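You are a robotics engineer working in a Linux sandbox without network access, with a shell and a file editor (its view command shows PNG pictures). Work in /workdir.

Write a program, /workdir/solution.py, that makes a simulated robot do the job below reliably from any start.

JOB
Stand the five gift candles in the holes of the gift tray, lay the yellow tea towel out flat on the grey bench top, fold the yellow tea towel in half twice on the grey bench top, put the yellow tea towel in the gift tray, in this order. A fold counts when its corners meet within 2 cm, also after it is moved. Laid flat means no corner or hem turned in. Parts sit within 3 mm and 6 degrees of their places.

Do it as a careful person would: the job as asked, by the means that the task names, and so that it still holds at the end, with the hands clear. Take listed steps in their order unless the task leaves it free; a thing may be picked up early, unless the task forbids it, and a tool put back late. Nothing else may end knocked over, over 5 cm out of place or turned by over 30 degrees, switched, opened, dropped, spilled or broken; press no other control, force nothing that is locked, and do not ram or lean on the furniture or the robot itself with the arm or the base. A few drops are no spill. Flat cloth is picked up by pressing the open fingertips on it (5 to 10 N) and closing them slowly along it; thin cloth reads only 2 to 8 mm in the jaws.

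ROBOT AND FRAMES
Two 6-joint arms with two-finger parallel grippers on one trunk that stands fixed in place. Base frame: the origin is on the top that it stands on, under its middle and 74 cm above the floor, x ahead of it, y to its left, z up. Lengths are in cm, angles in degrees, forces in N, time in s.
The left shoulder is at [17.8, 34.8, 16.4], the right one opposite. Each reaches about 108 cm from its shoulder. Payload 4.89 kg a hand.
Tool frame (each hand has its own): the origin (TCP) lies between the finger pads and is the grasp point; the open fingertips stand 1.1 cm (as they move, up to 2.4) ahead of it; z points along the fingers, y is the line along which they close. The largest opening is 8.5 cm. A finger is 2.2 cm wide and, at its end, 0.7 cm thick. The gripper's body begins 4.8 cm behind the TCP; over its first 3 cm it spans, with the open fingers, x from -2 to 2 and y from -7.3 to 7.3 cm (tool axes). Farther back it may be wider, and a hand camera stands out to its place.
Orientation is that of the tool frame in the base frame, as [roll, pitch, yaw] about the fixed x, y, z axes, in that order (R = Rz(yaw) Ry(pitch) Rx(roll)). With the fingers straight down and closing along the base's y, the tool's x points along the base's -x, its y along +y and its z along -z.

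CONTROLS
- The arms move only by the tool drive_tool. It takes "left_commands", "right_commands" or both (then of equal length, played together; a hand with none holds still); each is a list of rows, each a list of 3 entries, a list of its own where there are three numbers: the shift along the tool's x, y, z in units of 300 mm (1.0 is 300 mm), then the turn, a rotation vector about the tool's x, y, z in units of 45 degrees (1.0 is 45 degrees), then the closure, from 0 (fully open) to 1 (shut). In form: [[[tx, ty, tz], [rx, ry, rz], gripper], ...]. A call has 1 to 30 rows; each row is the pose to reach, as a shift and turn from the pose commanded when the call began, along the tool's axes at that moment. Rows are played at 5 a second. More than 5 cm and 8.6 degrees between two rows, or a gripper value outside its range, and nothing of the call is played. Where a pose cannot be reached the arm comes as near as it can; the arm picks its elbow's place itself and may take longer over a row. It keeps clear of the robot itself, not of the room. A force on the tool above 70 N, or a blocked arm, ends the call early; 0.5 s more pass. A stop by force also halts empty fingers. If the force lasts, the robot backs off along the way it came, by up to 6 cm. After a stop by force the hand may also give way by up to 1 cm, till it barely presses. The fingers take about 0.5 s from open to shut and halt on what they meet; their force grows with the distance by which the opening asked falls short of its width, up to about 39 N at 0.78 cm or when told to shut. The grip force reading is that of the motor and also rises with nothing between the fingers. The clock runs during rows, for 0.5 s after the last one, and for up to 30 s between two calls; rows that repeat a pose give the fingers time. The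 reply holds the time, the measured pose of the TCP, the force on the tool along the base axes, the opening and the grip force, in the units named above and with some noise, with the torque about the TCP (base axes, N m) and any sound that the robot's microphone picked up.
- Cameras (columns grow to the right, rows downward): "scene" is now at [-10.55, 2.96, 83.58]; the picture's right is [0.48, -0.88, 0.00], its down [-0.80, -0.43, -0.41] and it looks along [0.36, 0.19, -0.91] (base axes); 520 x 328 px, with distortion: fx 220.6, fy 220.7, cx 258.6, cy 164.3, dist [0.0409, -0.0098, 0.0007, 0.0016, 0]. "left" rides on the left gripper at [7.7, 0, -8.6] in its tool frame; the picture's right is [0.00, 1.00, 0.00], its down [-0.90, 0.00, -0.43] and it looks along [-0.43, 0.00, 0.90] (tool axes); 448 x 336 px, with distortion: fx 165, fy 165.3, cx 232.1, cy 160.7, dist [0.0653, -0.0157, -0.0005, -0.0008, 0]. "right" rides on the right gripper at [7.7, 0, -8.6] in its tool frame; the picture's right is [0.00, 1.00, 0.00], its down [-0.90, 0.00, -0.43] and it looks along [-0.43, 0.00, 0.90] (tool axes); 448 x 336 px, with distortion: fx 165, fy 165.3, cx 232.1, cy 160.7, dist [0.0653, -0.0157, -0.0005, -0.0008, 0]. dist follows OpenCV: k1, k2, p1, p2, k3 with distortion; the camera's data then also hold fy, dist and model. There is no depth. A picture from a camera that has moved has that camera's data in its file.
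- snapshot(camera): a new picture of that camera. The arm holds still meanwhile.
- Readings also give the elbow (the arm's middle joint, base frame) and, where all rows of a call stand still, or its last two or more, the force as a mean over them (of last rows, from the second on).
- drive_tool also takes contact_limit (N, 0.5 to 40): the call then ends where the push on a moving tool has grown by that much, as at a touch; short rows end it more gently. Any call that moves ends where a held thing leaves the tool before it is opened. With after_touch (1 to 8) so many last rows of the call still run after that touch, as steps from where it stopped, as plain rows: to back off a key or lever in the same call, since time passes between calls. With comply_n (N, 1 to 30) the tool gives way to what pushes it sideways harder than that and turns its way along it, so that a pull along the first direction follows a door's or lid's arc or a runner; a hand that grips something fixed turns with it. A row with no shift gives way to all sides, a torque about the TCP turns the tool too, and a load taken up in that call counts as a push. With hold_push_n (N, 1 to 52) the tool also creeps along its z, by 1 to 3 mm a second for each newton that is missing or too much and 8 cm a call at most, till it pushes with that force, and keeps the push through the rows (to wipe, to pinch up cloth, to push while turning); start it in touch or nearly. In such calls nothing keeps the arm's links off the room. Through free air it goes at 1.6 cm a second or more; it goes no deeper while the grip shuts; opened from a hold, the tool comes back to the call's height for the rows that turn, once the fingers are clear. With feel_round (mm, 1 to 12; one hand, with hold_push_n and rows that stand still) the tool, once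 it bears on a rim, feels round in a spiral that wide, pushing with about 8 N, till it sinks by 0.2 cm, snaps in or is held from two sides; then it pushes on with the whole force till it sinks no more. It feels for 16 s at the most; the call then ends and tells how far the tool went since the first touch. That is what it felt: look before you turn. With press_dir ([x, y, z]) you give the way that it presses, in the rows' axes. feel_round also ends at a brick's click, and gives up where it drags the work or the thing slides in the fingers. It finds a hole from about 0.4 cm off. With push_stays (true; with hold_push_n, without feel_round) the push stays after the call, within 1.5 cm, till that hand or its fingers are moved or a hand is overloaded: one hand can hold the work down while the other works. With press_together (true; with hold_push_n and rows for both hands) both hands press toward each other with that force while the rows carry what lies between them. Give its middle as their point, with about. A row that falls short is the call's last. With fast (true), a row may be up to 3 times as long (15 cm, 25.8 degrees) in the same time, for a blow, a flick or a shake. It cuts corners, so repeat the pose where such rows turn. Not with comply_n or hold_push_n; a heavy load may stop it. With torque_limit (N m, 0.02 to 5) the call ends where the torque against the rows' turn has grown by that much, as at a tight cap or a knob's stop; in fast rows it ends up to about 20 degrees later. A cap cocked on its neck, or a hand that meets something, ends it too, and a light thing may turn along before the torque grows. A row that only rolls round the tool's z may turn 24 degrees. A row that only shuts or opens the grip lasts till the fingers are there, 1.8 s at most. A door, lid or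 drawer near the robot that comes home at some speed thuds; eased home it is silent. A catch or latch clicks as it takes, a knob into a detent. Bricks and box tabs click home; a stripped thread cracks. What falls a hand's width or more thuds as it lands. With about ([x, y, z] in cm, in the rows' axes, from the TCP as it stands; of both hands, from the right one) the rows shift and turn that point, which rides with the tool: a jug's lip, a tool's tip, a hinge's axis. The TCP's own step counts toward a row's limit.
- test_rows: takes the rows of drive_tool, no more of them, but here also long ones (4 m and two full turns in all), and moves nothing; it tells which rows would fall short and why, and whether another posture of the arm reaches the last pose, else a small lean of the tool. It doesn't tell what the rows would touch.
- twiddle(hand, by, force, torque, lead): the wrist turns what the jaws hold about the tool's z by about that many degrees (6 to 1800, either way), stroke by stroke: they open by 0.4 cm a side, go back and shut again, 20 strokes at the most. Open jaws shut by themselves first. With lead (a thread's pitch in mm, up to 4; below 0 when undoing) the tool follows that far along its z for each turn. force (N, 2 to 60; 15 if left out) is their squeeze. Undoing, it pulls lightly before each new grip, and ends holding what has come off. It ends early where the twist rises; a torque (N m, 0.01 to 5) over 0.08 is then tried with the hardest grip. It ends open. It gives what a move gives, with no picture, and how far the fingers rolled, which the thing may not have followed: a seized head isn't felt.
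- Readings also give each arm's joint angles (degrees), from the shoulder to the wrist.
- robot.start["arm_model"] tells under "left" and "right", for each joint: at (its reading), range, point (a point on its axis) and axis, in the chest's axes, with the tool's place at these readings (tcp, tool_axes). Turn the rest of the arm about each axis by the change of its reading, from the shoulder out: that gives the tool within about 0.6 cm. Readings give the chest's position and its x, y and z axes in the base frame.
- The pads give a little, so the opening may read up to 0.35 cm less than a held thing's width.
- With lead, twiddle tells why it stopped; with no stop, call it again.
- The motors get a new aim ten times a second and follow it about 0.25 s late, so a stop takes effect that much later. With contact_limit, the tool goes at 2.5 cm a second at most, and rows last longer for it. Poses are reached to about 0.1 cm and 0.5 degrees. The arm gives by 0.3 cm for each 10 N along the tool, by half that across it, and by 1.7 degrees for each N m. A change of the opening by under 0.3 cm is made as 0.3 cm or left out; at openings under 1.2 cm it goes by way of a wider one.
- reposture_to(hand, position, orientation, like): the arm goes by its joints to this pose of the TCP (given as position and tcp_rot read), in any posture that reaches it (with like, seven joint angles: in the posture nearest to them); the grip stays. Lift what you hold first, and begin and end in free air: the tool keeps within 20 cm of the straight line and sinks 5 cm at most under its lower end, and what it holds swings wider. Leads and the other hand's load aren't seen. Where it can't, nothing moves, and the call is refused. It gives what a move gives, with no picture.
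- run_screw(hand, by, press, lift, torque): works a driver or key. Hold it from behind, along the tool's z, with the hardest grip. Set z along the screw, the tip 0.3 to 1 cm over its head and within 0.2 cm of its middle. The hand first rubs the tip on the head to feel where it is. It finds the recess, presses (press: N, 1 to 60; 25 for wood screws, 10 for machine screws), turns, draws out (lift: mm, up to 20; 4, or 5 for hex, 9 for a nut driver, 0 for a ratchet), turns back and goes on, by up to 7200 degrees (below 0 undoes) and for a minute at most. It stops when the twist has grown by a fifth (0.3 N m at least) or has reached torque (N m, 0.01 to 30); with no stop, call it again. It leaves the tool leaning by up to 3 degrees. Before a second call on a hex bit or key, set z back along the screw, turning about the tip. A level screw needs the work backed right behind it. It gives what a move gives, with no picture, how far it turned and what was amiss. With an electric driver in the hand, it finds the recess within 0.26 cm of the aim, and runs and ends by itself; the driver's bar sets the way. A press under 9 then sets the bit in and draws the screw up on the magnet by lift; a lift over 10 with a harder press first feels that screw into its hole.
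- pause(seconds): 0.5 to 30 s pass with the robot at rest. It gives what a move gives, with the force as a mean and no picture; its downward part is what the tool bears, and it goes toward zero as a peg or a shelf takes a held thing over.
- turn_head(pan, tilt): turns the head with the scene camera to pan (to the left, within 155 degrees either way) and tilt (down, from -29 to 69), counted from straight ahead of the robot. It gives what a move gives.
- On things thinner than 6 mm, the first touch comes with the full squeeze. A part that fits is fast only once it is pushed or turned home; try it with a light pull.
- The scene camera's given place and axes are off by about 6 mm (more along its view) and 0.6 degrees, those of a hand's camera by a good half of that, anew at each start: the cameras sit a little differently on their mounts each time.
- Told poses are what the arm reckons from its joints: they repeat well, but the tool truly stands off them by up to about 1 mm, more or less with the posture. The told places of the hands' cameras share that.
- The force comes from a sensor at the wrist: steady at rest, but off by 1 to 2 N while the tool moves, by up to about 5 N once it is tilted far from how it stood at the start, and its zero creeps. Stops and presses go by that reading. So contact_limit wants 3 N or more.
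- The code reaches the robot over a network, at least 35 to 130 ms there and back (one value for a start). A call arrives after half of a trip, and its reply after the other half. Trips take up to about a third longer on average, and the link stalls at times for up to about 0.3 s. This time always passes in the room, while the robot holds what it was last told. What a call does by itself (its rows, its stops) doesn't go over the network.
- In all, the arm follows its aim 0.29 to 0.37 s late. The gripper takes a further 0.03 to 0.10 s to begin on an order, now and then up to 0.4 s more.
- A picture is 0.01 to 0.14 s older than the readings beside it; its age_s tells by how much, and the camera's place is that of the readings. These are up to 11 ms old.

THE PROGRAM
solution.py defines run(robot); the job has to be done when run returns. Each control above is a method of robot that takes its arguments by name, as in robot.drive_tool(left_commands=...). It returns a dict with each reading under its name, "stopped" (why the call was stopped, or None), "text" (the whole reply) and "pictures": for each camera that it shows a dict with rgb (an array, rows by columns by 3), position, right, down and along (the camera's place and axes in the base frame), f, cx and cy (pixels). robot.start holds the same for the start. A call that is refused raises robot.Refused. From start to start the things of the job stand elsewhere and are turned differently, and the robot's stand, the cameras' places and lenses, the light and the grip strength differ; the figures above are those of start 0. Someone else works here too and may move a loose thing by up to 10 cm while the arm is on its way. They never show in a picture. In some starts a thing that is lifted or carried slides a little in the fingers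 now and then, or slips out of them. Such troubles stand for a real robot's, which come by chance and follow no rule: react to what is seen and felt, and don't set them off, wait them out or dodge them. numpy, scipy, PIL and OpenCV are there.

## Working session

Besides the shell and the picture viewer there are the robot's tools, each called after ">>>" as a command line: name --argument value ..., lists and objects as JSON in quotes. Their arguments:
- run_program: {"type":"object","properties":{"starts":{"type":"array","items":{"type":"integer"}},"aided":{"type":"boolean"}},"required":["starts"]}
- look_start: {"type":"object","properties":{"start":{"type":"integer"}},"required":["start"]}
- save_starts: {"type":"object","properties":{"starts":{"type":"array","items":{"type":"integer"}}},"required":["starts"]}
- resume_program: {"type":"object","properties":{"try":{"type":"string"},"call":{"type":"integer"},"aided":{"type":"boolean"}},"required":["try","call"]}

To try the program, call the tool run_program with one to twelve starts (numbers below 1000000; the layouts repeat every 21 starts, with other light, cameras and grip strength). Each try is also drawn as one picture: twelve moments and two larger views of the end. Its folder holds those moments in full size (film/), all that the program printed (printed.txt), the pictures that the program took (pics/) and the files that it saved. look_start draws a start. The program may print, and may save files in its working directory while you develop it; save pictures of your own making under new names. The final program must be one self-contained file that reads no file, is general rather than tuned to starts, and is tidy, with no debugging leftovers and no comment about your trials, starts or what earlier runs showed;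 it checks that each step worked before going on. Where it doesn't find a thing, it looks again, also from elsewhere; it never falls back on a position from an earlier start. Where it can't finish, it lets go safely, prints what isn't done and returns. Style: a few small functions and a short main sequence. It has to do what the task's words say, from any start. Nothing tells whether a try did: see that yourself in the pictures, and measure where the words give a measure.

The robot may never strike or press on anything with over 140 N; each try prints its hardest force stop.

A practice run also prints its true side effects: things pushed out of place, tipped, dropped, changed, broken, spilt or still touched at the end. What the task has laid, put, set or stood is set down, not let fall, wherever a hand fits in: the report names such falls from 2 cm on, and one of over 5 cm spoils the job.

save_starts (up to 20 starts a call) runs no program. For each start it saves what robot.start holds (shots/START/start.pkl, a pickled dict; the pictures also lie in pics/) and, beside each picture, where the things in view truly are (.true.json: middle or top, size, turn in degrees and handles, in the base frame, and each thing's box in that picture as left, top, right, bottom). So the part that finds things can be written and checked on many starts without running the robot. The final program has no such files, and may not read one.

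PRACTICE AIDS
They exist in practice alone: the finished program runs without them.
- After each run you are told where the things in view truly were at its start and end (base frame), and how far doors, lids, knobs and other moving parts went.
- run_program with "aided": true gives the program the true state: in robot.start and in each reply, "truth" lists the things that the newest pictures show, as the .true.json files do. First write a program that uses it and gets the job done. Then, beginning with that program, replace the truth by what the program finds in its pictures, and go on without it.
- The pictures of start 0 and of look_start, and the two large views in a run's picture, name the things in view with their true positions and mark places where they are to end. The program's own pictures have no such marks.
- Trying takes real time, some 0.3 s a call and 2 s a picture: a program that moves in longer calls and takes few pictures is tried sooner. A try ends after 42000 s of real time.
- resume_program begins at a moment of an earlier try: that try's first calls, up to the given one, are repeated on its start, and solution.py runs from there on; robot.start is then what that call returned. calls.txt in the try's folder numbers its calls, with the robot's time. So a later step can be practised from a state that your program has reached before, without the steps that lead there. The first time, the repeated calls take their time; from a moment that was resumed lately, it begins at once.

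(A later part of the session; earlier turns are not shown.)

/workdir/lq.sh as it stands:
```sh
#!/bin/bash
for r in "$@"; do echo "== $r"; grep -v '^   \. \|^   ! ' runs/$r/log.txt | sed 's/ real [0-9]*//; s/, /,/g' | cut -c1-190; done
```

```bash
cd /workdir; ls; ls runs | tail -12; wc -l src/*.py; cat lt.sh lc.sh all.sh mk.sh
```

```text
__pycache__
all.sh
dry.py
ds.py
ed.py
inter.py
lc.sh
lg.py
lq.sh
lt.sh
mk.sh
mkr.py
mont.py
off.py
pics
runs
shots
solution.py
src
start0
sv.py
t1.py
t_seg.py
tab.py
v
zp.py
032_start9
033_start0
034_start0
035_start0
036_start31
036_start43
036_start44
036_start46
036_start47
036_start48
036_start50
036_start58
   223 src/a_core.py
    67 src/b_vision.py
   124 src/c_tray.py
    18 src/cam.py
   136 src/d_candle.py
   184 src/d_handle.py
    28 src/d_room.py
    70 src/dbg.py
    14 src/e1.py
    24 src/e2.py
    23 src/e3.py
    45 src/e4.py
    27 src/e5.py
   383 src/e_towel.py
    24 src/f_main.py
    28 src/kin.py
    24 src/kin0.py
    59 src/lib0.py
   193 src/old_towel.py
   248 src/old_towel2.py
   307 src/old_towel3.py
    10 src/tray_stub.py
    19 src/x1.py
    12 src/x10.py
    17 src/x11.py
    25 src/x2.py
    14 src/x3.py
    22 src/x4.py
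    25 src/x5.py
    20 src/x6.py
     7 src/x7.py
    23 src/x8.py
     7 src/x9.py
  2450 total
#!/bin/bash
./lq.sh "$@" | grep -v "area\|^# pinch\|^# carry\|contrast\|^mount\|^# survey\|^# slip_out" | sed 's/  */ /g; s/\[ /[/g; s/ \]/]/g; s/pinch \(.\)[a-z]* \[[^]]*\] ->/p\1/; s/; the commanded.*//; s/hand out of reach,approached as far as the arm can//; s/misfit \(\[[^]]*\]\).*/m\1/' | awk '/^(==|spread|STAGE|FAIL)/{printf "\n"} {printf "%s ", $0} END{print ""}'
#!/bin/bash
./lq.sh "$@" | grep -v "scores\|still there 0.[4-9]" | sed 's/  */ /g; s/\[ /[/g; s/ \]/]/g; s/ s0.00//; s/\(hold ([^)]*)\) \(\[[^]]*\]\).*/\1 \2/; s/inspect \([0-9]*\) \[[^]]*\]/i\1/; s/the left tool went since the first touch://' | awk '/^(#|==)/{printf "\n"} {printf "%s", $0} END{print ""}'
./mk.sh a_core dbg b_vision c_tray d_candle d_handle d_room e_towel f_main
#!/bin/bash
cd /workdir/src; cat $(for m in "$@"; do echo $m.py; done) > ../solution.py; python3 -m py_compile ../solution.py
```

```bash
cd /workdir; cat src/a_core.py src/dbg.py src/b_vision.py
```

```text
"""Stands five candles in the gift tray, then spreads and folds the tea towel and lays it in the tray.

Lengths are in cm, angles in degrees. A hand's pose is [x, y, z, lean_x, lean_y, yaw]: the fingers
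point down and are turned by yaw, then the wrist is tipped toward (lean_x, lean_y).
"""
import contextlib
import itertools

import cv2
import numpy as np
from numpy.linalg import norm
from scipy import ndimage, optimize
from scipy.spatial.transform import Rotation

HANDS = ("left", "right")
SIDE = {"left": 1, "right": -1}
UP = np.array([0.0, 0.0, 1.0])
BENCH_FRONT, BACK_WALL, LEFT_WALL = 55.0, -23.6, 83.0
CAMERA_ON_TOOL = np.array([7.7, 0.0, -8.6])
FULL_OPENING = 8.5


class Failed(Exception):
    """A step did not work."""


# ---------------------------------------------------------------- geometry

def heading(angle):
    return np.array([np.cos(np.radians(angle)), np.sin(np.radians(angle))])


def bearing(vector):
    return np.degrees(np.arctan2(vector[1], vector[0]))


def wrap(angle, period=360.0):
    return (angle + period / 2) % period - period / 2


def unit(vector):
    return vector / np.maximum(norm(vector, axis=-1, keepdims=True), 1e-9)


def pose_at(xy, z, yaw=0.0, lean=(0.0, 0.0)):
    return np.array([xy[0], xy[1], z, lean[0], lean[1], yaw], float)


def shifted(pose, shift):
    return pose + np.r_[shift, np.zeros(6 - len(shift))]


def at_height(pose, z):
    return shifted(pose, UP * (z - pose[2]))


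def tool_axes(pose):
    lean = Rotation.from_rotvec([-pose[4], pose[3], 0], degrees=True)
    return (lean * Rotation.from_euler("z", pose[5], degrees=True)).as_matrix() * [-1, 1, -1]


def pose_from(position, axes, near_yaw=0.0):
    back = -axes[:, 2]
    pose = pose_at(position, position[2], 0, unit(back[:2]) * bearing([back[2], norm(back[:2])]))
    turned = tool_axes(pose).T @ axes[:, 0]
    pose[5] = near_yaw + wrap(-bearing(turned) - near_yaw)
    return pose


def segment_distance(points, a, b):
    along = np.clip((points - a) @ (b - a) / ((b - a) @ (b - a)), 0, 1)
    return norm(points - a - along[..., None] * (b - a), axis=-1)


# ---------------------------------------------------------------- the robot

def rows_from(start, poses, openings):
    axes = tool_axes(start)
    return [[(axes.T @ (pose - start)[:3] / 30).tolist(),
             (Rotation.from_matrix(axes.T @ tool_axes(pose)).as_rotvec(degrees=True) / 45).tolist(),
             float(np.clip(1 - opening / FULL_OPENING, 0, 1))] for pose, opening in zip(poses, openings)]


class Rig:
    """The robot, driven by poses in the base frame."""

    def __init__(self, robot):
        self.robot, self.state = robot, robot.start
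        self.yaw = dict.fromkeys(HANDS, 0.0)
        self.opening = {hand: min(self.width(hand), FULL_OPENING) for hand in HANDS}
        self.mount = {camera: np.zeros(6) for camera in HANDS}
        self.base = {hand: np.add(robot.start["arm_model"][hand]["point"][0], robot.start["chest position"])
                     for hand in HANDS}

    def pose(self, hand):
        axes = Rotation.from_euler("xyz", self.state[hand + "_tcp_rot"], degrees=True).as_matrix()
        return pose_from(self.state[hand + "_position"], axes, self.yaw[hand])

    def width(self, hand):
        return self.state[hand + "_width"]

    def wrench(self, hand):
        """The force on the tool in N and the torque about its TCP in N cm."""
        return np.array([self.state[hand + "_wrist_force"], self.state[hand + "_torque"]]) * [[1], [100]]

    def pause(self, seconds):
        self.state = self.robot.pause(seconds=seconds)

    def picture(self, hand):
        reply = self.robot.snapshot(camera=hand)
        self.truth = reply.get("truth")  # dbg
        return remounted(dict(reply["pictures"][hand], hand=hand), self.mount[hand])

    def margin(self, hand, pose):
        """How far the arm is from its limits, from itself, the head's post and the walls."""
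        mirror = np.array([1, -1 if hand == "left" else 1, 1])
        base, tcp = self.base[hand] * mirror, pose[:3] * mirror
        x, y, z = tool_axes(pose).T * mirror
        wrist = tcp - 24.2 * z
        radius = norm((wrist - base)[:2])
        if radius < 15:
            return radius - 35
        out = np.r_[heading(bearing(wrist - base) - np.degrees(np.arcsin(13.4 / radius))), 0]
        side = np.array([-out[1], out[0], 0])
        link = unit(np.cross(z, side))
        forearm_end = wrist - 10 * link - 12.7 * side
        ahead, above = (forearm_end - base) @ out, (forearm_end - base)[2]
        reach = np.hypot(ahead, above)
        if not 13 < reach < 80:
            return min(reach - 13, 80 - reach) - 1
        shoulder = np.arctan2(ahead, above) - np.arccos((42.5 ** 2 + reach ** 2 - 39.2 ** 2) / (85 * reach))
        elbow = base + 42.5 * (np.sin(shoulder) * out + np.cos(shoulder) * UP)
        roll = bearing([-link @ x, np.cross(-link, x) @ z])
        spread = np.outer((-1, 1), y) * (self.opening[hand] or self.width(hand)) / 2
        parts = np.array([forearm_end, wrist - 10 * link, wrist, tcp - 12 * z, tcp - 6 * z + 4 * y, tcp - 6 * z - 4 * y,
                          *(tcp + spread), tcp + z, tcp + 7.7 * x - 9.6 * z])
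        radii = np.array([7.5, 6.8, 5.5, 5, 5.3, 5.3, 3.6, 3.6, 3 if self.opening[hand] else 3 + self.width(hand), 3.7])
        bodies = [(base * [1, 1, 0], base, 7.3), (base, base + 14 * side, 7.1),
                  (base + 13.8 * side, elbow + 13.8 * side, 7.2), (0 * UP, 2 * UP, 5.2), (0 * UP, 85 * UP, 3.5)]
        gaps = [np.min(segment_distance(parts, a, b) - radii) - size for a, b, size in bodies]
        walls = [min(elbow[0], (elbow + 19.5 * side)[0]) - 7.5 - BACK_WALL,
                 LEFT_WALL - 7 - max((np.array([forearm_end, wrist, parts[-1]]) * mirror)[:, 1])]
        limits = [80 - reach, reach - 13, radius - 19.8, (170 - abs(roll)) / 5, (0.96 - abs(z @ side)) * 50]
        return min(gaps + walls + limits)

    def stance(self, hand, pose, ways=range(0, 360, 20)):
        """The pose, tipped as little as gives the arm room, toward one of the bearings in `ways`."""
        for lean in (0, 10, 20, 30, 40, 50):
            options = [shifted(pose, np.r_[0, 0, 0, lean * heading(way)]) for way in (ways if lean else [0])]
            best = max(options, key=lambda option: self.margin(hand, option))
            if self.margin(hand, best) > 0.5:
                return best
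        raise Failed(f"the {hand} hand can't reach {pose[:3].round()}")

    def route(self, hands, a, b, depth=3):
        """Poses of the hands that lead from a to b, by a detour where an arm would lack room."""
        between = np.linspace(a, b, 17)
        room = np.array([[self.margin(hand, pose) for hand, pose in zip(hands, poses)] for poses in between])
        lack = (np.minimum(room[[0, -1]].min(0) - 0.5, 0) - room).max(1)
        if depth == 0 or lack.max() <= 0:
            return [b]
        away = 8 * (len(hands) == 1 and min(a[0, 2], b[0, 2]) > 12)
        via = np.array([self.stance(hand, shifted(pose, away * unit((pose[:3] - self.base[hand])[:2])))
                        for hand, pose in zip(hands, between[lack.argmax()])])
        return self.route(hands, a, via, depth - 1) + self.route(hands, via, b, depth - 1)

    def move(self, paths, opening=None, step=4.0, least=1, settle=0, **options):
        """Drives hands through their poses together, `step` cm a row. True if a move that feels its way was stopped."""
        hands = list(paths)
        points = [np.array([self.pose(hand) for hand in hands])]
        opened_by = 0
        for goal in np.stack([np.atleast_2d(path) for path in paths.values()], 1):
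            for corner in self.route(hands, points[-1], goal):
                way = corner - points[-1]
                turn = norm(way[:, 3:5], axis=1) + abs(way[:, 5])
                count = max(least, norm(way[:, :3], axis=1).max() / step, turn.max() / 8)
                points.extend(np.linspace(points[-1], corner, int(np.ceil(count)) + 1)[1:])
            opened_by = opened_by or len(points) - 1
        points = np.array(points + points[-1:] * settle)
        check_path(self, paths, points)  # dbg
        openings = [np.interp(range(len(points)), [0, opened_by], [now, now if opening is None else opening])
                    for now in map(self.opening.get, hands)]
        for first in range(1, len(points), 30):
            commands, part = {}, slice(first, first + 30)
            for k, hand in enumerate(hands):
                commands[hand + "_commands"] = rows_from(points[first - 1, k], points[part, k], openings[k][part])
                self.yaw[hand], self.opening[hand] = points[part, k, 5].mean(), openings[k][part][-1]
            self.state = self.robot.drive_tool(**commands, **options)
            log_move(self, paths)  # dbg
            short = max(norm((self.pose(hand) - goal)[:3]) for hand, goal in zip(hands, points[part][-1]))
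            if "left the tool" in self.state["text"] and all(map(self.opening.get, hands)):
                ends = dict(zip(hands, points[-1]))     # open fingers have only brushed something
                return self.move(ends, opening, step, 1, settle, **options)
            if self.state["stopped"] and options:
                return True
            if self.state["stopped"] or "out of reach" in self.state["text"] and short > 1:
                raise Failed(self.state["stopped"] or "a pose is out of reach")
        return False

    def grip(self, hands, opening):
        self.move({hand: self.pose(hand) for hand in hands}, opening)


def finger_reach(opening):
    """How far the fingertips stand ahead of the TCP."""
    return 2.4 - 1.3 * (opening / FULL_OPENING) ** 2.6


def travel(rig, goals, opening=None):
    """Takes hands to their goals by a way that is clear of the things on the bench."""
    rig.move({hand: [rig.stance(hand, at_height(pose, max(pose[2], 13))) for pose in (rig.pose(hand), goal)] + [goal]
              for hand, goal in goals.items()}, opening, settle=1)


def park(rig, *hands):
    travel(rig, {hand: pose_at((46, 26 if hand == "left" else -52), 22) for hand in hands})


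def look_at(rig, hand, xy, height, yaw=0.0):
    """A picture straight down from this height, with xy in the part that the fingers leave free."""
    pose = pose_at(np.add(xy[:2], (3.3 + height / 3) * heading(yaw)), height - 11, yaw, 25 * heading(yaw))
    travel(rig, {hand: rig.stance(hand, pose)}, FULL_OPENING if rig.opening[hand] else 0)
    return rig.picture(hand)
import pickle, time
T0 = time.time()
def log(*a):
    with np.printoptions(precision=2, suppress=True, linewidth=200):
        print(*a, file=open('log.txt', 'a'))
def check_path(rig, paths, points):
    for k, hand in enumerate(paths):
        m = [rig.margin(hand, p) for p in points[1::2, k]]
        if min(m) < 0: log('   !! margin', hand, round(min(m), 1), points[1::2, k][int(np.argmin(m))])
def log_move(rig, paths):
    s = rig.state
    for h in paths:
        log(f"   . {rig.robot.n} t={s['time']} {h}", rig.pose(h), 'F', s[h + '_wrist_force'], 'w', s[h + '_width'], s[h + '_grip_force'])
    for line in s['text'].split('\n'):
        if not line.startswith(('time', 'left_', 'right_', 'chest', 'head', 'left joints', 'right joints', 'stops so', 'hardest', 'the hardest')) and 'hardest' not in line:
            log('   !' if 'as much as was asked' in line else '   !!', line[:50] if 'as much as was asked' in line else line)
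def truth(rig, name):
    return [t for t in (getattr(rig, 'truth', None) or []) if t['name'] == name and 'centre' in t]
def log_towel(rig, tag):
    t = truth(rig, 'yellow tea towel')
    log('#', tag, 'call', rig.robot.n, 't', rig.state['time'], 'real', round(time.time() - T0), *([t[0]['own_corners'], t[0]['lies_open'], t[0]['top_z']] if t else []))
NDUMP = [0]
def dump(name, rgb):
    cv2.imwrite(f'd{NDUMP[0]:03d}_{name}.png', np.ascontiguousarray(np.clip(rgb, 0, 255).astype(np.uint8)[:, :, ::-1])); NDUMP[0] += 1
def show_towel(rig, towel, tag, *marks):
    log_towel(rig, tag)
    v = towel.view; im = v.rgb.copy()
    cv2.polylines(im, [np.round(v.cells(towel.outline)).astype(np.int32)], True, (0, 0, 255), 1)
    for p in marks:
        cv2.drawMarker(im, tuple(np.round(v.cells(np.array(p))).astype(int).tolist()), (255, 0, 0), 0, 7)
    for t in truth(rig, 'yellow tea towel'):
        for c in t['own_corners']:
            cv2.circle(im, tuple(np.round(v.cells(np.array(c))).astype(int).tolist()), 3, (0, 255, 0), 1)
    log('  area', round(towel.area), *marks)
    dump(tag, im[360:40:-1, 440:90:-1])
class Counted:
    def __init__(self, robot): self.r, self.n, self.start, self.Refused = robot, 0, robot.start, robot.Refused
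    def __getattr__(self, name):
        def call(**k):
            self.n += 1
            return getattr(self.r, name)(**k)
        return call
def make_rig(robot):
    robot = Counted(robot)
    if 'arm_model' not in robot.start:
        robot.start = dict(robot.start, arm_model={'left': {'point': [[6, 42, 0]]}, 'right': {'point': [[6, -42, 0]]}})
    rig = Rig(robot); rig.truth = robot.start.get('truth')
    for h in HANDS:
        if rig.width(h) < 1.2: rig.opening[h] = 0
    return rig
def log_candle(rig, tag, *cs):
    T = truth(rig, 'gift candle'); out = []
    for c in cs:
        if T:
            t = min(T, key=lambda t: norm(t['centre'] - c.middle)); out += [(c.middle - t['centre']) @ tool_axes(rig.pose('left')), f"{c.tilt:.0f}:{t['tilt']} s{c.score:.2f}"]
        else: out += [c.middle, f"{c.tilt:.0f} s{c.score:.2f}"]
    if out: log(' ', tag, rig.robot.n, *out)
def keep(rig, pictures, **k):
    ps = [{a: b for a, b in p.items() if a != 'layers'} for p in (pictures if isinstance(pictures, list) else [pictures])]
    pickle.dump(dict(pictures=ps, truth=rig.truth, pose=rig.pose('left'), n=rig.robot.n, **k), open('keep.pkl', 'ab'))
FITS, WICK, GOAL = [], [], []
OFFSETS = []
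def test_offset():
    o = OFFSETS.pop(0) if OFFSETS else (0, 0)
    if any(o): log('  OFFSET', o)
    return o
def log_fold(rig):
    for t in truth(rig, 'yellow tea towel'):
        c = np.array(t['own_corners']); d = np.sort([norm(a - b) for a, b in itertools.combinations(c, 2)])
        log('STAGE fold', rig.robot.n, d[d < 12].round(1), t['top_z'], t['centre'])


# ---------------------------------------------------------------- cameras

def remounted(picture, mount):
    """The picture with its camera shifted and turned by `mount`, in the camera's own axes."""
    axes = np.array([picture["right"], picture["down"], picture["along"]]).T
    right, down, along = (axes @ Rotation.from_rotvec(mount[3:], degrees=True).as_matrix()).T
    return dict(picture, position=picture["position"] + axes @ mount[:3], right=right, down=down, along=along)


def project(picture, points):
    """Pixels (column, row) of points in the base frame."""
    offset = points - picture["position"]
    depth = np.maximum(offset @ picture["along"], 1e-3)
    x, y = offset @ picture["right"] / depth, offset @ picture["down"] / depth
    k1, k2, p1, p2 = picture["dist"][:4]
    r2 = np.minimum(x * x + y * y, 4)
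    gain = 1 + k1 * r2 + k2 * r2 * r2 + 2 * (p1 * y.clip(-2, 2) + p2 * x.clip(-2, 2))
    return np.stack([picture["f"] * (x * gain + p2 * r2) + picture["cx"],
                     picture["fy"] * (y * gain + p1 * r2) + picture["cy"]], -1)


def on_level(picture, points, z):
    """Where the camera's lines of sight through the points meet the height z."""
    rays = points - picture["position"]
    return picture["position"] + rays * ((z - picture["position"][2]) / rays[..., 2:])


def sample(image, pixels):
    pixels = pixels.astype(np.float32)
    return cv2.remap(np.asarray(image, np.float32), pixels[..., 0], pixels[..., 1], cv2.INTER_LINEAR)


def filled_hull(shape, pixels):
    return cv2.fillConvexPoly(np.zeros(shape, np.uint8), cv2.convexHull(pixels.round().astype(np.int32)), 1) > 0


def disc(radius):
    return cv2.getStructuringElement(cv2.MORPH_ELLIPSE, (2 * int(radius) + 1,) * 2)


class TopView:
    """A picture redrawn as a map of the bench at height z; rows run along x, columns along y."""
    ORIGIN, SIZE, SCALE = np.array([-10.0, -70.0]), (80, 150), 5

    def __init__(self, picture, z=0.0):
        self.picture, self.z = picture, z
        self.xy = np.moveaxis(np.indices(np.multiply(self.SIZE, self.SCALE)), 0, -1) / self.SCALE + self.ORIGIN
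        self.pixels = project(picture, np.insert(self.xy, 2, z, axis=-1))
        self.rgb = sample(picture["rgb"], self.pixels)

    def cells(self, xy):
        return ((xy[..., :2] - self.ORIGIN) * self.SCALE)[..., ::-1]

    def covered_by(self, points):
        """The part of the map that a convex body with these corners hides."""
        return filled_hull(self.rgb.shape[:2], self.cells(on_level(self.picture, points, self.z)))

    def bench_colour(self):
        high, low = self.rgb.max(-1), self.rgb.min(-1)
        grey = (low > 0.62 * high) & (high > 60) & (high < 235) & (self.xy[..., 0] < BENCH_FRONT - 1)
        return np.median(self.rgb[grey], axis=0) if grey.any() else np.full(3, 128.0)

    def balanced(self):
        """Colours scaled so that the bench is a neutral grey of about 1."""
        return (cv2.GaussianBlur(self.rgb, (0, 0), 0.8) + 1) / self.bench_colour()
```

```bash
cd /workdir; cat src/e_towel.py src/f_main.py
```

```text
# ---------------------------------------------------------------- seeing the towel

TOWEL_LENGTH, TOWEL_WIDTH = 49.3, 34.3
LANE = -15.7        # y of the middle of the strip of bench between the tray and the right arm
NEAR_LIMIT = 5.2    # x of the towel's near hem when it just clears the robot
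OVERHANG = 2.5      # how far an edge stands out over the bench's front to be taken by its faces
HEAP_AREA = 800     # a towel that covers less than this has no sides to go by


class Towel:
    """The towel's outline in one picture, or the part of it that lies around a place."""

    def __init__(self, picture, tray, around=None):
        self.view = view = TopView(picture, 0.2)
        red, green, blue = np.moveaxis(view.balanced(), -1, 0)
        self.yellowness = (green - blue) / (green + 0.03)
        yellow = (self.yellowness > 0.26) & (green > 0.55 * red) & (green < 1.1 * red)
        yellow &= ~view.covered_by(tray.box(half=TRAY_HALF + 0.5))
        yellow &= (view.xy[..., 0] < BENCH_FRONT + 12) & (view.xy[..., 1] > LANE - 26)
        if around is not None:
            yellow &= norm(view.xy - around, axis=-1) < 9
        yellow = cv2.morphologyEx(yellow.astype(np.uint8), cv2.MORPH_OPEN, disc(1))
        labels, count = ndimage.label(cv2.morphologyEx(yellow, cv2.MORPH_CLOSE, disc(1.4 * view.SCALE)))
        sizes = ndimage.sum(yellow, labels, range(1, count + 1))
        if count == 0 or sizes.max() < 5 * view.SCALE ** 2:
            raise Failed("the towel is not in view")
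        self.mask = ndimage.binary_fill_holes(labels == 1 + sizes.argmax())
        self.area, self.middle = self.mask.sum() / view.SCALE ** 2, view.xy[self.mask].mean(0)
        cells = cv2.findContours(self.mask.astype(np.uint8), cv2.RETR_EXTERNAL, cv2.CHAIN_APPROX_NONE)[0][0][:, 0]
        self.outline = view.xy[cells[:, 1], cells[:, 0]]
        slope = np.tensordot([1, 1j], np.gradient(self.yellowness), 1)
        inside = ndimage.distance_transform_edt(self.mask) > view.SCALE
        stripes = np.angle(-np.sum(slope[inside] ** 2), deg=True) / 2
        self.lengthwise, self.skew = abs(stripes) < 45, wrap(stripes, 90)
        self.far, self.near = (np.array([self.corner(self.skew + a), self.corner(self.skew - a)]) for a in (45, 135))

    def tip(self, toward):
        """The point of the outline that lies farthest toward a bearing."""
        return self.outline[np.argmax(self.outline @ heading(toward))]

    def corner(self, toward):
        """The square corner that points toward a bearing."""
        near = self.outline[norm(self.outline - self.tip(toward), axis=1) < 3.5]
        return sum(np.max(near @ heading(a)) * heading(a) for a in (toward - 45, toward + 45))

    def misfit(self, length, width):
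        """How far the outline is from a whole rectangle of this length along x and this width."""
        sides = [*(norm(self.far - self.near, axis=1) - length),
                 *(norm(np.diff([self.far, self.near], axis=1), axis=2)[:, 0] - width)]
        blunt = [norm(self.outline - corner, axis=1).min() for corner in (*self.far, *self.near)]
        log("misfit", np.array(sides), np.array(blunt), round((self.area - length * width) / (length + width), 2))  # dbg
        return np.abs([*sides, *blunt, (self.area - length * width) / (length + width)]).max()

    def covers(self, xy):
        return sample(self.mask, self.view.cells(xy)[None, None]).item() > 0.5

    def edge_from(self, toward, sense):
        """Points of the outline with their outward bearings, going round from a tip; sense 1 is clockwise."""
        start = np.argmax(self.outline @ heading(toward))
        points = self.outline[(start - sense * np.arange(len(self.outline) // 2)) % len(self.outline)]
        return [(a, bearing(b - a) + 90 * sense) for a, b in zip(points[5::3], points[30::3])]


def survey_towel(rig, tray):
    """The towel as seen from above; a tray that has strayed is first put back."""
    for _ in range(2):
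        park(rig, "left")
        picture = look_at(rig, "right", (32, LANE), 54)
        seen = find_tray(picture)
        if seen.is_at(tray):
            break
        park(rig, "right")
        slide_tray(rig, tray)
    towel = Towel(picture, seen)
    show_towel(rig, towel, "survey", *towel.far, *towel.near)  # dbg
    return towel


# ---------------------------------------------------------------- sliding the towel

def skimming(pose, opening, gap):
    """The pose raised or lowered so that its lowest fingertip is `gap` above the bench."""
    return at_height(pose, gap + abs(tool_axes(pose)[2]) @ [1.1, opening / 2 + 0.7, finger_reach(opening)])


def press_on(rig, poses):
    """Sets the fingertips down on what lies under them."""
    rig.move({hand: skimming(pose, rig.opening[hand], 0.9) for hand, pose in poses.items()}, step=2)
    rig.move({hand: rig.pose(hand) for hand in poses}, least=7, hold_push_n=7)


def slide(rig, places, pivot, *steps):
    """Moves the cloth under the fingertips; a step is (where the pivot goes, how far the cloth is turned by then)."""
    stops = np.array([[*pivot, 0]] + [[*xy, turn] for xy, turn in steps])
    stops = np.concatenate([np.linspace(a, b, 2 + int(abs(b - a)[2] / 15)) for a, b in zip(stops, stops[1:])])
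    paths = {}
    for hand, place in places.items():
        arm = place - pivot
        paths[hand] = np.array([pose_at(xy + norm(arm) * heading(bearing(arm) + turn), 2, turn - stops[-1, 2] / 2)
                                for *xy, turn in stops])
        paths[hand][:, 3] = max(rig.stance(hand, pose, [0])[3] for pose in paths[hand])
    rig.move({hand: rig.stance(hand, at_height(path[0], 11)) for hand, path in paths.items()}, 6)
    press_on(rig, {hand: path[0] for hand, path in paths.items()})
    rig.move({hand: path[1:] + rig.pose(hand) - path[0] for hand, path in paths.items()}, step=0.6, hold_push_n=8)
    rig.move({hand: rig.stance(hand, shifted(rig.pose(hand), 6 * UP)) for hand in paths})


def pull_in(rig, tray):
    """Slides the towel toward the robot until it no longer hangs over the bench's front."""
    for _ in range(3):
        towel = survey_towel(rig, tray)
        hem, room = towel.near.mean(0), towel.tip(180)[0] - NEAR_LIMIT
        if towel.tip(0)[0] < BENCH_FRONT + 0.3 or room < 0.6:
            return towel
        if towel.area > HEAP_AREA and towel.lengthwise and towel.covers(hem + (7, 0)):
            place, shift = hem + (7, 0), (-room, LANE - TOWEL_WIDTH / 2 - towel.near[1, 1])
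        else:
            place, shift = towel.middle, (-min(room, 7), LANE - towel.middle[1])
        slide(rig, {"right": place}, place, (place + shift, 0))
    return survey_towel(rig, tray)


def push_out(rig, tray):
    """Slides the towel until its far edge stands out over the bench's front."""
    for _ in range(4):
        towel = survey_towel(rig, tray)
        left, right = towel.far
        if abs(towel.far[:, 0] - BENCH_FRONT - OVERHANG + 0.3).max() < 0.9 and abs(left[1] + 1.5) < 4.5:
            return towel
        goal = (BENCH_FRONT + OVERHANG + 0.1, np.clip(left[1], -2, 1.5))
        places = {"left": np.minimum(left - (8, 3), (BENCH_FRONT, -1.5)), "right": right - (8, -3)}
        slide(rig, places, left, (goal, 90 - bearing(left - right)))
    raise Failed("the towel does not slide to the bench's edge")


def turn_folded(rig, towel):
    """Gives the once folded towel a quarter turn."""
    slide(rig, {"left": towel.middle + (-8, 11), "right": towel.middle + (8, -11)}, towel.middle,
          ((38, -19), -20), ((38, -19), -50), ((BENCH_FRONT - TOWEL_WIDTH / 2, -13), -90 - towel.skew))


# ---------------------------------------------------------------- holding the towel

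def hem_pose(rig, hand, xy, z, pitch, ahead=0.0, opening=0.0):
    """The pose with the wrist tipped toward `ahead` by about `pitch`, and the lower fingertip at xy and z."""
    for more in (0, 8, -8, 16, -16, 24, -24, 32, -32, 40):
        pose = pose_at(xy, z, ahead - 90 * SIDE[hand], (pitch + more) * heading(ahead))
        _, across, along = tool_axes(pose).T
        pose = shifted(pose, -SIDE[hand] * opening / 2 * across - finger_reach(opening) * along)
        if rig.margin(hand, pose) > 0.3:
            return pose
    raise Failed(f"the {hand} hand can't hold the towel at {np.round(xy)}")


def fingertips(rig):
    return np.array([rig.pose(hand)[:3] + finger_reach(0) * tool_axes(rig.pose(hand))[:, 2] for hand in HANDS])


def span_of(rig):
    return norm(np.subtract(*fingertips(rig)))


def holds_cloth(rig, hand):
    return rig.opening[hand] == 0 and rig.width(hand) > 0.08


def carry(rig, paths, step, **options):
    rig.move(paths, step=step, **options)
    if not all(holds_cloth(rig, hand) for hand in paths):
        raise Failed("the towel is not in the fingers")
    if step < 1.6 and len(paths) > 1: rig.picture("right"); log_towel(rig, "carry")  # dbg


def carry_edge(rig, origin, steps, ahead=0.0, span=None, step=1.5, **options):
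    """Moves both hands side by side, facing `ahead`; a step is (way ahead from the origin, height, pitch)."""
    aside = (span or span_of(rig)) / 2 * heading(ahead + 90)
    carry(rig, {hand: [hem_pose(rig, hand, origin + way * heading(ahead) + SIDE[hand] * aside, z, pitch, ahead)
                       for way, z, pitch in steps] for hand in HANDS}, step, **options)


def slip_out(rig, ahead, *shifts):
    """Lifts the upper fingers and draws the lower ones away; a shift is (way ahead, way up)."""
    tips = dict(zip(HANDS, fingertips(rig)))
    pitch = {hand: rig.pose(hand)[3:5] @ heading(ahead) for hand in HANDS}
    for part in ([(0, 0)], shifts):
        rig.move({hand: [hem_pose(rig, hand, tip[:2] + way * heading(ahead), tip[2] + up, pitch[hand], ahead, 3)
                         for way, up in part] for hand, tip in tips.items()}, 3, step=1.2, least=4)
    rig.picture("right"); log_towel(rig, "slip_out")  # dbg


def grip_corners(rig, ys):
    """Comes from outside the bench and closes on the overhang at these two y. Lets go unless both hands hold it."""
    def poses(*places, opening=7):
        return {hand: [hem_pose(rig, hand, (BENCH_FRONT + out, y), z, 50, 0, opening) for out, z in places]
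                for hand, y in zip(HANDS, ys)}

    rig.move(poses((2, 9), (5.5, 2), (5.5, -3.5)), 7)
    rig.move(poses((1, -3.5), (0.8, -1.5), (0.7, 0.3)), step=1.2)
    rig.move(poses((0.5, 0.3), opening=0), 0, least=12, settle=1)
    log("widths", [rig.width(hand) for hand in HANDS])  # dbg
    if all(holds_cloth(rig, hand) for hand in HANDS):
        return True
    rig.move(poses((0.7, 0.3), (0.8, -1.5), (1, -3.5), (5.5, -3.5), (5.5, 2), (2, 9)), 7, step=2)
    return False


def take_far_edge(rig, tray, length, inset=1.6):
    """Takes the far corners by their faces; gives how much of the towel's length is left outside the jaws."""
    for _ in range(3):
        towel = push_out(rig, tray)
        if grip_corners(rig, towel.far[:, 1] + (-inset, inset)):
            return np.clip(BENCH_FRONT - 0.3 - towel.near[:, 0].mean(), length - 3.2, length - 1.2)
    raise Failed("the fingers don't get hold of the towel's corners")


def hang(rig, xy, length, clearance=1.5):
    """Lifts the held edge until the cloth hangs still above xy."""
    carry_edge(rig, fingertips(rig).mean(0)[:2], [(0, 6, 40)], step=2.5)
    carry_edge(rig, xy, [(0, length - 8, 0)], step=2.5)
    carry_edge(rig, xy, [(0, length + clearance, 0)], step=0.8)
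    rig.pause(1.5)


def lay_down(rig, landing, length, ahead=0.0, floor=0.0, pitches=(0, 20)):
    """Lowers the hanging cloth while moving ahead, so that it lies flat from the landing place on."""
    places = (0, length + 1.5), (2, length), (8, length - 4), (length - 2, 6), (length, 1.1)
    steps = [(way, floor + z, np.interp(way, (0, length - 2), pitches)) for way, z in places]
    carry_edge(rig, landing, steps, ahead)


# ---------------------------------------------------------------- spreading the towel

def pinch_poses(rig, hand, tray, towel, toward):
    """The places along the edge from a tip with room for one finger on the cloth and one beside it."""
    for place, outward in towel.edge_from(toward, SIDE[hand]):
        inner, outer = place - 3.6 * heading(outward), place + heading(outward)
        if towel.covers(inner) and inner[0] < BENCH_FRONT - 2.5 and min(map(tray.distance, (inner, outer))) > 1.5:
            yaw = wrap(outward, 360 if abs(wrap(outward)) < 115 else 180) - 90 * SIDE[hand]
            for lean in (0, 15, -15, 30, -30, 42, -42):
                pose = pose_at((inner + outer) / 2, 2.5, yaw, lean * heading(yaw))
                if min(rig.margin(hand, pose), rig.margin(hand, at_height(pose, 11))) > 0.3:
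                    yield pose, inner - outer
                    break


def pinch_tip(rig, hand, tray, towel, toward):
    """Holds the cloth down with one finger and scoops its edge up with the other."""
    for pose, stroke in itertools.islice(pinch_poses(rig, hand, tray, towel, toward), 0, 5, 2):
        show_towel(rig, towel, "pinch", pose[:2] - stroke / 2, pose[:2] + stroke / 2)  # dbg
        rig.move({hand: at_height(pose, 11)}, norm(stroke))
        press_on(rig, {hand: pose})
        rig.move({hand: shifted(rig.pose(hand), stroke / 2)}, 0, least=14, settle=2, hold_push_n=7)
        log("pinch", hand, rig.pose(hand), "->", rig.width(hand))  # dbg
        rig.move({hand: shifted(rig.pose(hand), 0.6 * UP)})
        if holds_cloth(rig, hand):
            return
    raise Failed(f"the {hand} hand can't get hold of the towel's edge")


def stretch(rig):
    """Lifts the towel clear of the bench and draws it taut between the hands; gives their distance."""
    carry_edge(rig, (40, LANE), [(0, 51, 0)], span=span_of(rig) - 1, step=2.5)
    carry_edge(rig, (40, LANE), [(0, 51, 0)], span=58, step=0.5, contact_limit=3.5)
    log("span", round(span_of(rig), 1))  # dbg
    return span_of(rig) - 1


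def drag_on(rig, span):
    """Lowers the towel in front of the bench and draws it on over the edge, which strokes it open."""
    steps = (62, 51, 0), (62, 20, 0), (48, 14, 0), (32, 8, 0), (25, 7, 0), (21, 1.5, 0)
    y, span = (LANE, span) if span < TOWEL_WIDTH else (LANE - 1, 21)
    carry_edge(rig, (0, y), steps, span=span, step=2.5)
    slip_out(rig, 0, (-2.5, 0), (1, 2), (1, 8))


def set_down(rig):
    """Lays whatever cloth the hands still hold on the bench and lets go of it."""
    holding = [hand for hand in HANDS if holds_cloth(rig, hand)]
    places = {hand: (LANE + 9 * SIDE[hand] * (len(holding) - 1)) for hand in holding}
    for hand in set(HANDS) - set(holding):
        rig.grip([hand], FULL_OPENING)
        park(rig, hand)
    if holding:
        rig.move({hand: [rig.stance(hand, pose_at((x, y), z, -90 * SIDE[hand])) for x, z in ((48, 45), (27, 3.5))]
                  for hand, y in places.items()}, step=2.5)
        rig.grip(holding, 6)
        park(rig, *holding)


def spread_once(rig, tray, towel):
    """Hangs the towel from a short side if one lies open, else from a long one so that the short sides fall open."""
    far, left = norm(np.subtract(*towel.far)), norm(towel.far[0] - towel.near[0])
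    log("spread", round(towel.area), "lengthwise" if towel.lengthwise else "crosswise", round(far, 1), round(left, 1))  # dbg
    if towel.lengthwise and towel.area > 1200 and -3.2 < far - TOWEL_WIDTH < 1.5:
        length = take_far_edge(rig, tray, TOWEL_LENGTH, 1.8 + max(TOWEL_WIDTH - far, 0))
        hang(rig, (22, LANE), length)
        lay_down(rig, (22, LANE), length)
        slip_out(rig, 0, (3, 2), (0, 8))
        return
    by_far_side = far > TOWEL_WIDTH - 1.5 if towel.lengthwise else left < TOWEL_WIDTH - 2
    tips = (-20, 90) if towel.area < HEAP_AREA else (-45, 45) if by_far_side else (45, 135)
    for hand, toward in zip(("right", "left"), tips):
        pinch_tip(rig, hand, tray, towel, toward)
    drag_on(rig, stretch(rig))


def spread_towel(rig, tray):
    for _ in range(9):
        try:
            towel = pull_in(rig, tray)
            if towel.misfit(TOWEL_LENGTH, TOWEL_WIDTH) < 1.3:
                return
            spread_once(rig, tray, towel)
        except Failed as trouble:
            log("TROUBLE", trouble)  # dbg
            set_down(rig)
    raise Failed("the towel does not lie flat")


# ---------------------------------------------------------------- folding the towel

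def lower_hem(rig, tray, near):
    """The middle of the hem that lies under the held one, and the bearing square to it."""
    left, right = (Towel(rig.picture(hand), tray, near + (0, SIDE[hand] * span_of(rig) / 2)).corner(45 * SIDE[hand])
                   for hand in HANDS)
    log("under", left, right)  # dbg
    return (left + right) / 2, bearing(left - right) - 90


def fold(rig, tray, length, width):
    """Takes up the far edge, draws the other on over the bench's front, and lays the first back on it."""
    free = take_far_edge(rig, tray, length)
    held, radius = length - free, free - length / 2 - 0.75
    log("held", round(held, 2))  # dbg
    hem = np.array([BENCH_FRONT, fingertips(rig)[:, 1].mean()])
    carry_edge(rig, hem, [(1.5, 6, 40), (4.5, free - 12, 0), (5.5, free + 1, 0), (5.5, free - 6, 0)], step=2)
    for way in np.arange(0, 9, 2.5) + 2 * np.sqrt(free):
        carry_edge(rig, (BENCH_FRONT, hem[1]), [(-way, free - 4, 0)], step=1.2)
        hem, ahead = lower_hem(rig, tray, np.array([BENCH_FRONT - 5, hem[1]]))
        if hem[0] < BENCH_FRONT - 2:
            break
    arc = [(*(radius * heading(angle) - (length / 2, -0.2)), pitch)
           for angle, pitch in ((75, 10), (60, 10), (42, 32), (25, 50))]
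    carry_edge(rig, hem, [(-length / 2 - 2.5, radius - 3.5, 10), *arc[:2]], ahead, step=1.2)
    hem, ahead = lower_hem(rig, tray, hem)
    carry_edge(rig, hem, [*arc[2:], (-held - 1, 1.4, 50)], ahead, step=1.2)
    slip_out(rig, ahead, (4, 0), (4, 7))
    towel = survey_towel(rig, tray)
    log_fold(rig)  # dbg
    if towel.misfit(length / 2, width) > 2.2:
        raise Failed("the towel's corners don't meet")
    return towel


def put_in_tray(rig, tray):
    """Carries the folded towel by its open edge and lays it on the tray's floor, clear of the candles."""
    length = take_far_edge(rig, tray, TOWEL_WIDTH / 2)
    ahead = wrap(tray.yaw + 45, 180) - 45
    landing = tray.points([FLOOR_MIDDLE[0] - 0.9, 0, 0])[:2] - 9.4 * heading(ahead)
    carry_edge(rig, fingertips(rig).mean(0)[:2], [(0, 6, 40), (-8, length + 8, 30)], step=2)
    carry_edge(rig, (42, 3), [(0, length + 8, 30)], ahead / 2)
    carry_edge(rig, landing, [(2, length + 8, 30), (1, length + 2.5, 30)], ahead)
    lay_down(rig, landing, length, ahead, 0.5, (30, 30))
    slip_out(rig, ahead, (2, 1), (2.5, 9))
    park(rig, *HANDS)
    dump("tray_survey", TopView(look_at(rig, "left", tray.middle, 40), 1).rgb[360:40:-1, 640:290:-1]); log_fold(rig)  # dbg


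def pack_towel(rig, tray):
    for _ in range(3):
        spread_towel(rig, tray)
        log("STAGE flat", rig.robot.n)  # dbg
        try:
            turn_folded(rig, fold(rig, tray, TOWEL_LENGTH, TOWEL_WIDTH))
            fold(rig, tray, TOWEL_WIDTH, TOWEL_LENGTH / 2)
            return put_in_tray(rig, tray)
        except Failed as trouble:
            print("Starting over with the towel:", trouble)
            log("TROUBLE", trouble)  # dbg
            set_down(rig)
    raise Failed("the folded towel is not in the tray")


# ---------------------------------------------------------------- the job

def run(robot):
    rig = Rig(robot)
    rig = make_rig(robot)  # dbg
    to_do = ["stand the candles in the tray", "spread and fold the towel and lay it in the tray", "put the tray back"]
    try:
        calibrate(rig)
        log("mount", {h: m.round(3).tolist() for h, m in rig.mount.items()})  # dbg
        home = stand_candles(rig)
        to_do.pop(0)
        log("STAGE candles", rig.robot.n)  # dbg
        try:
            pack_towel(rig, slide_tray(rig, out_of_lane(home)))
            to_do.pop(0)
        finally:
            park(rig, "right")
            slide_tray(rig, home)
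            to_do.pop()
    except (Failed, robot.Refused) as trouble:
        print(f"Not done: {'; '.join(to_do)}. Reason: {trouble}")
        log("FAILED", trouble)  # dbg
```

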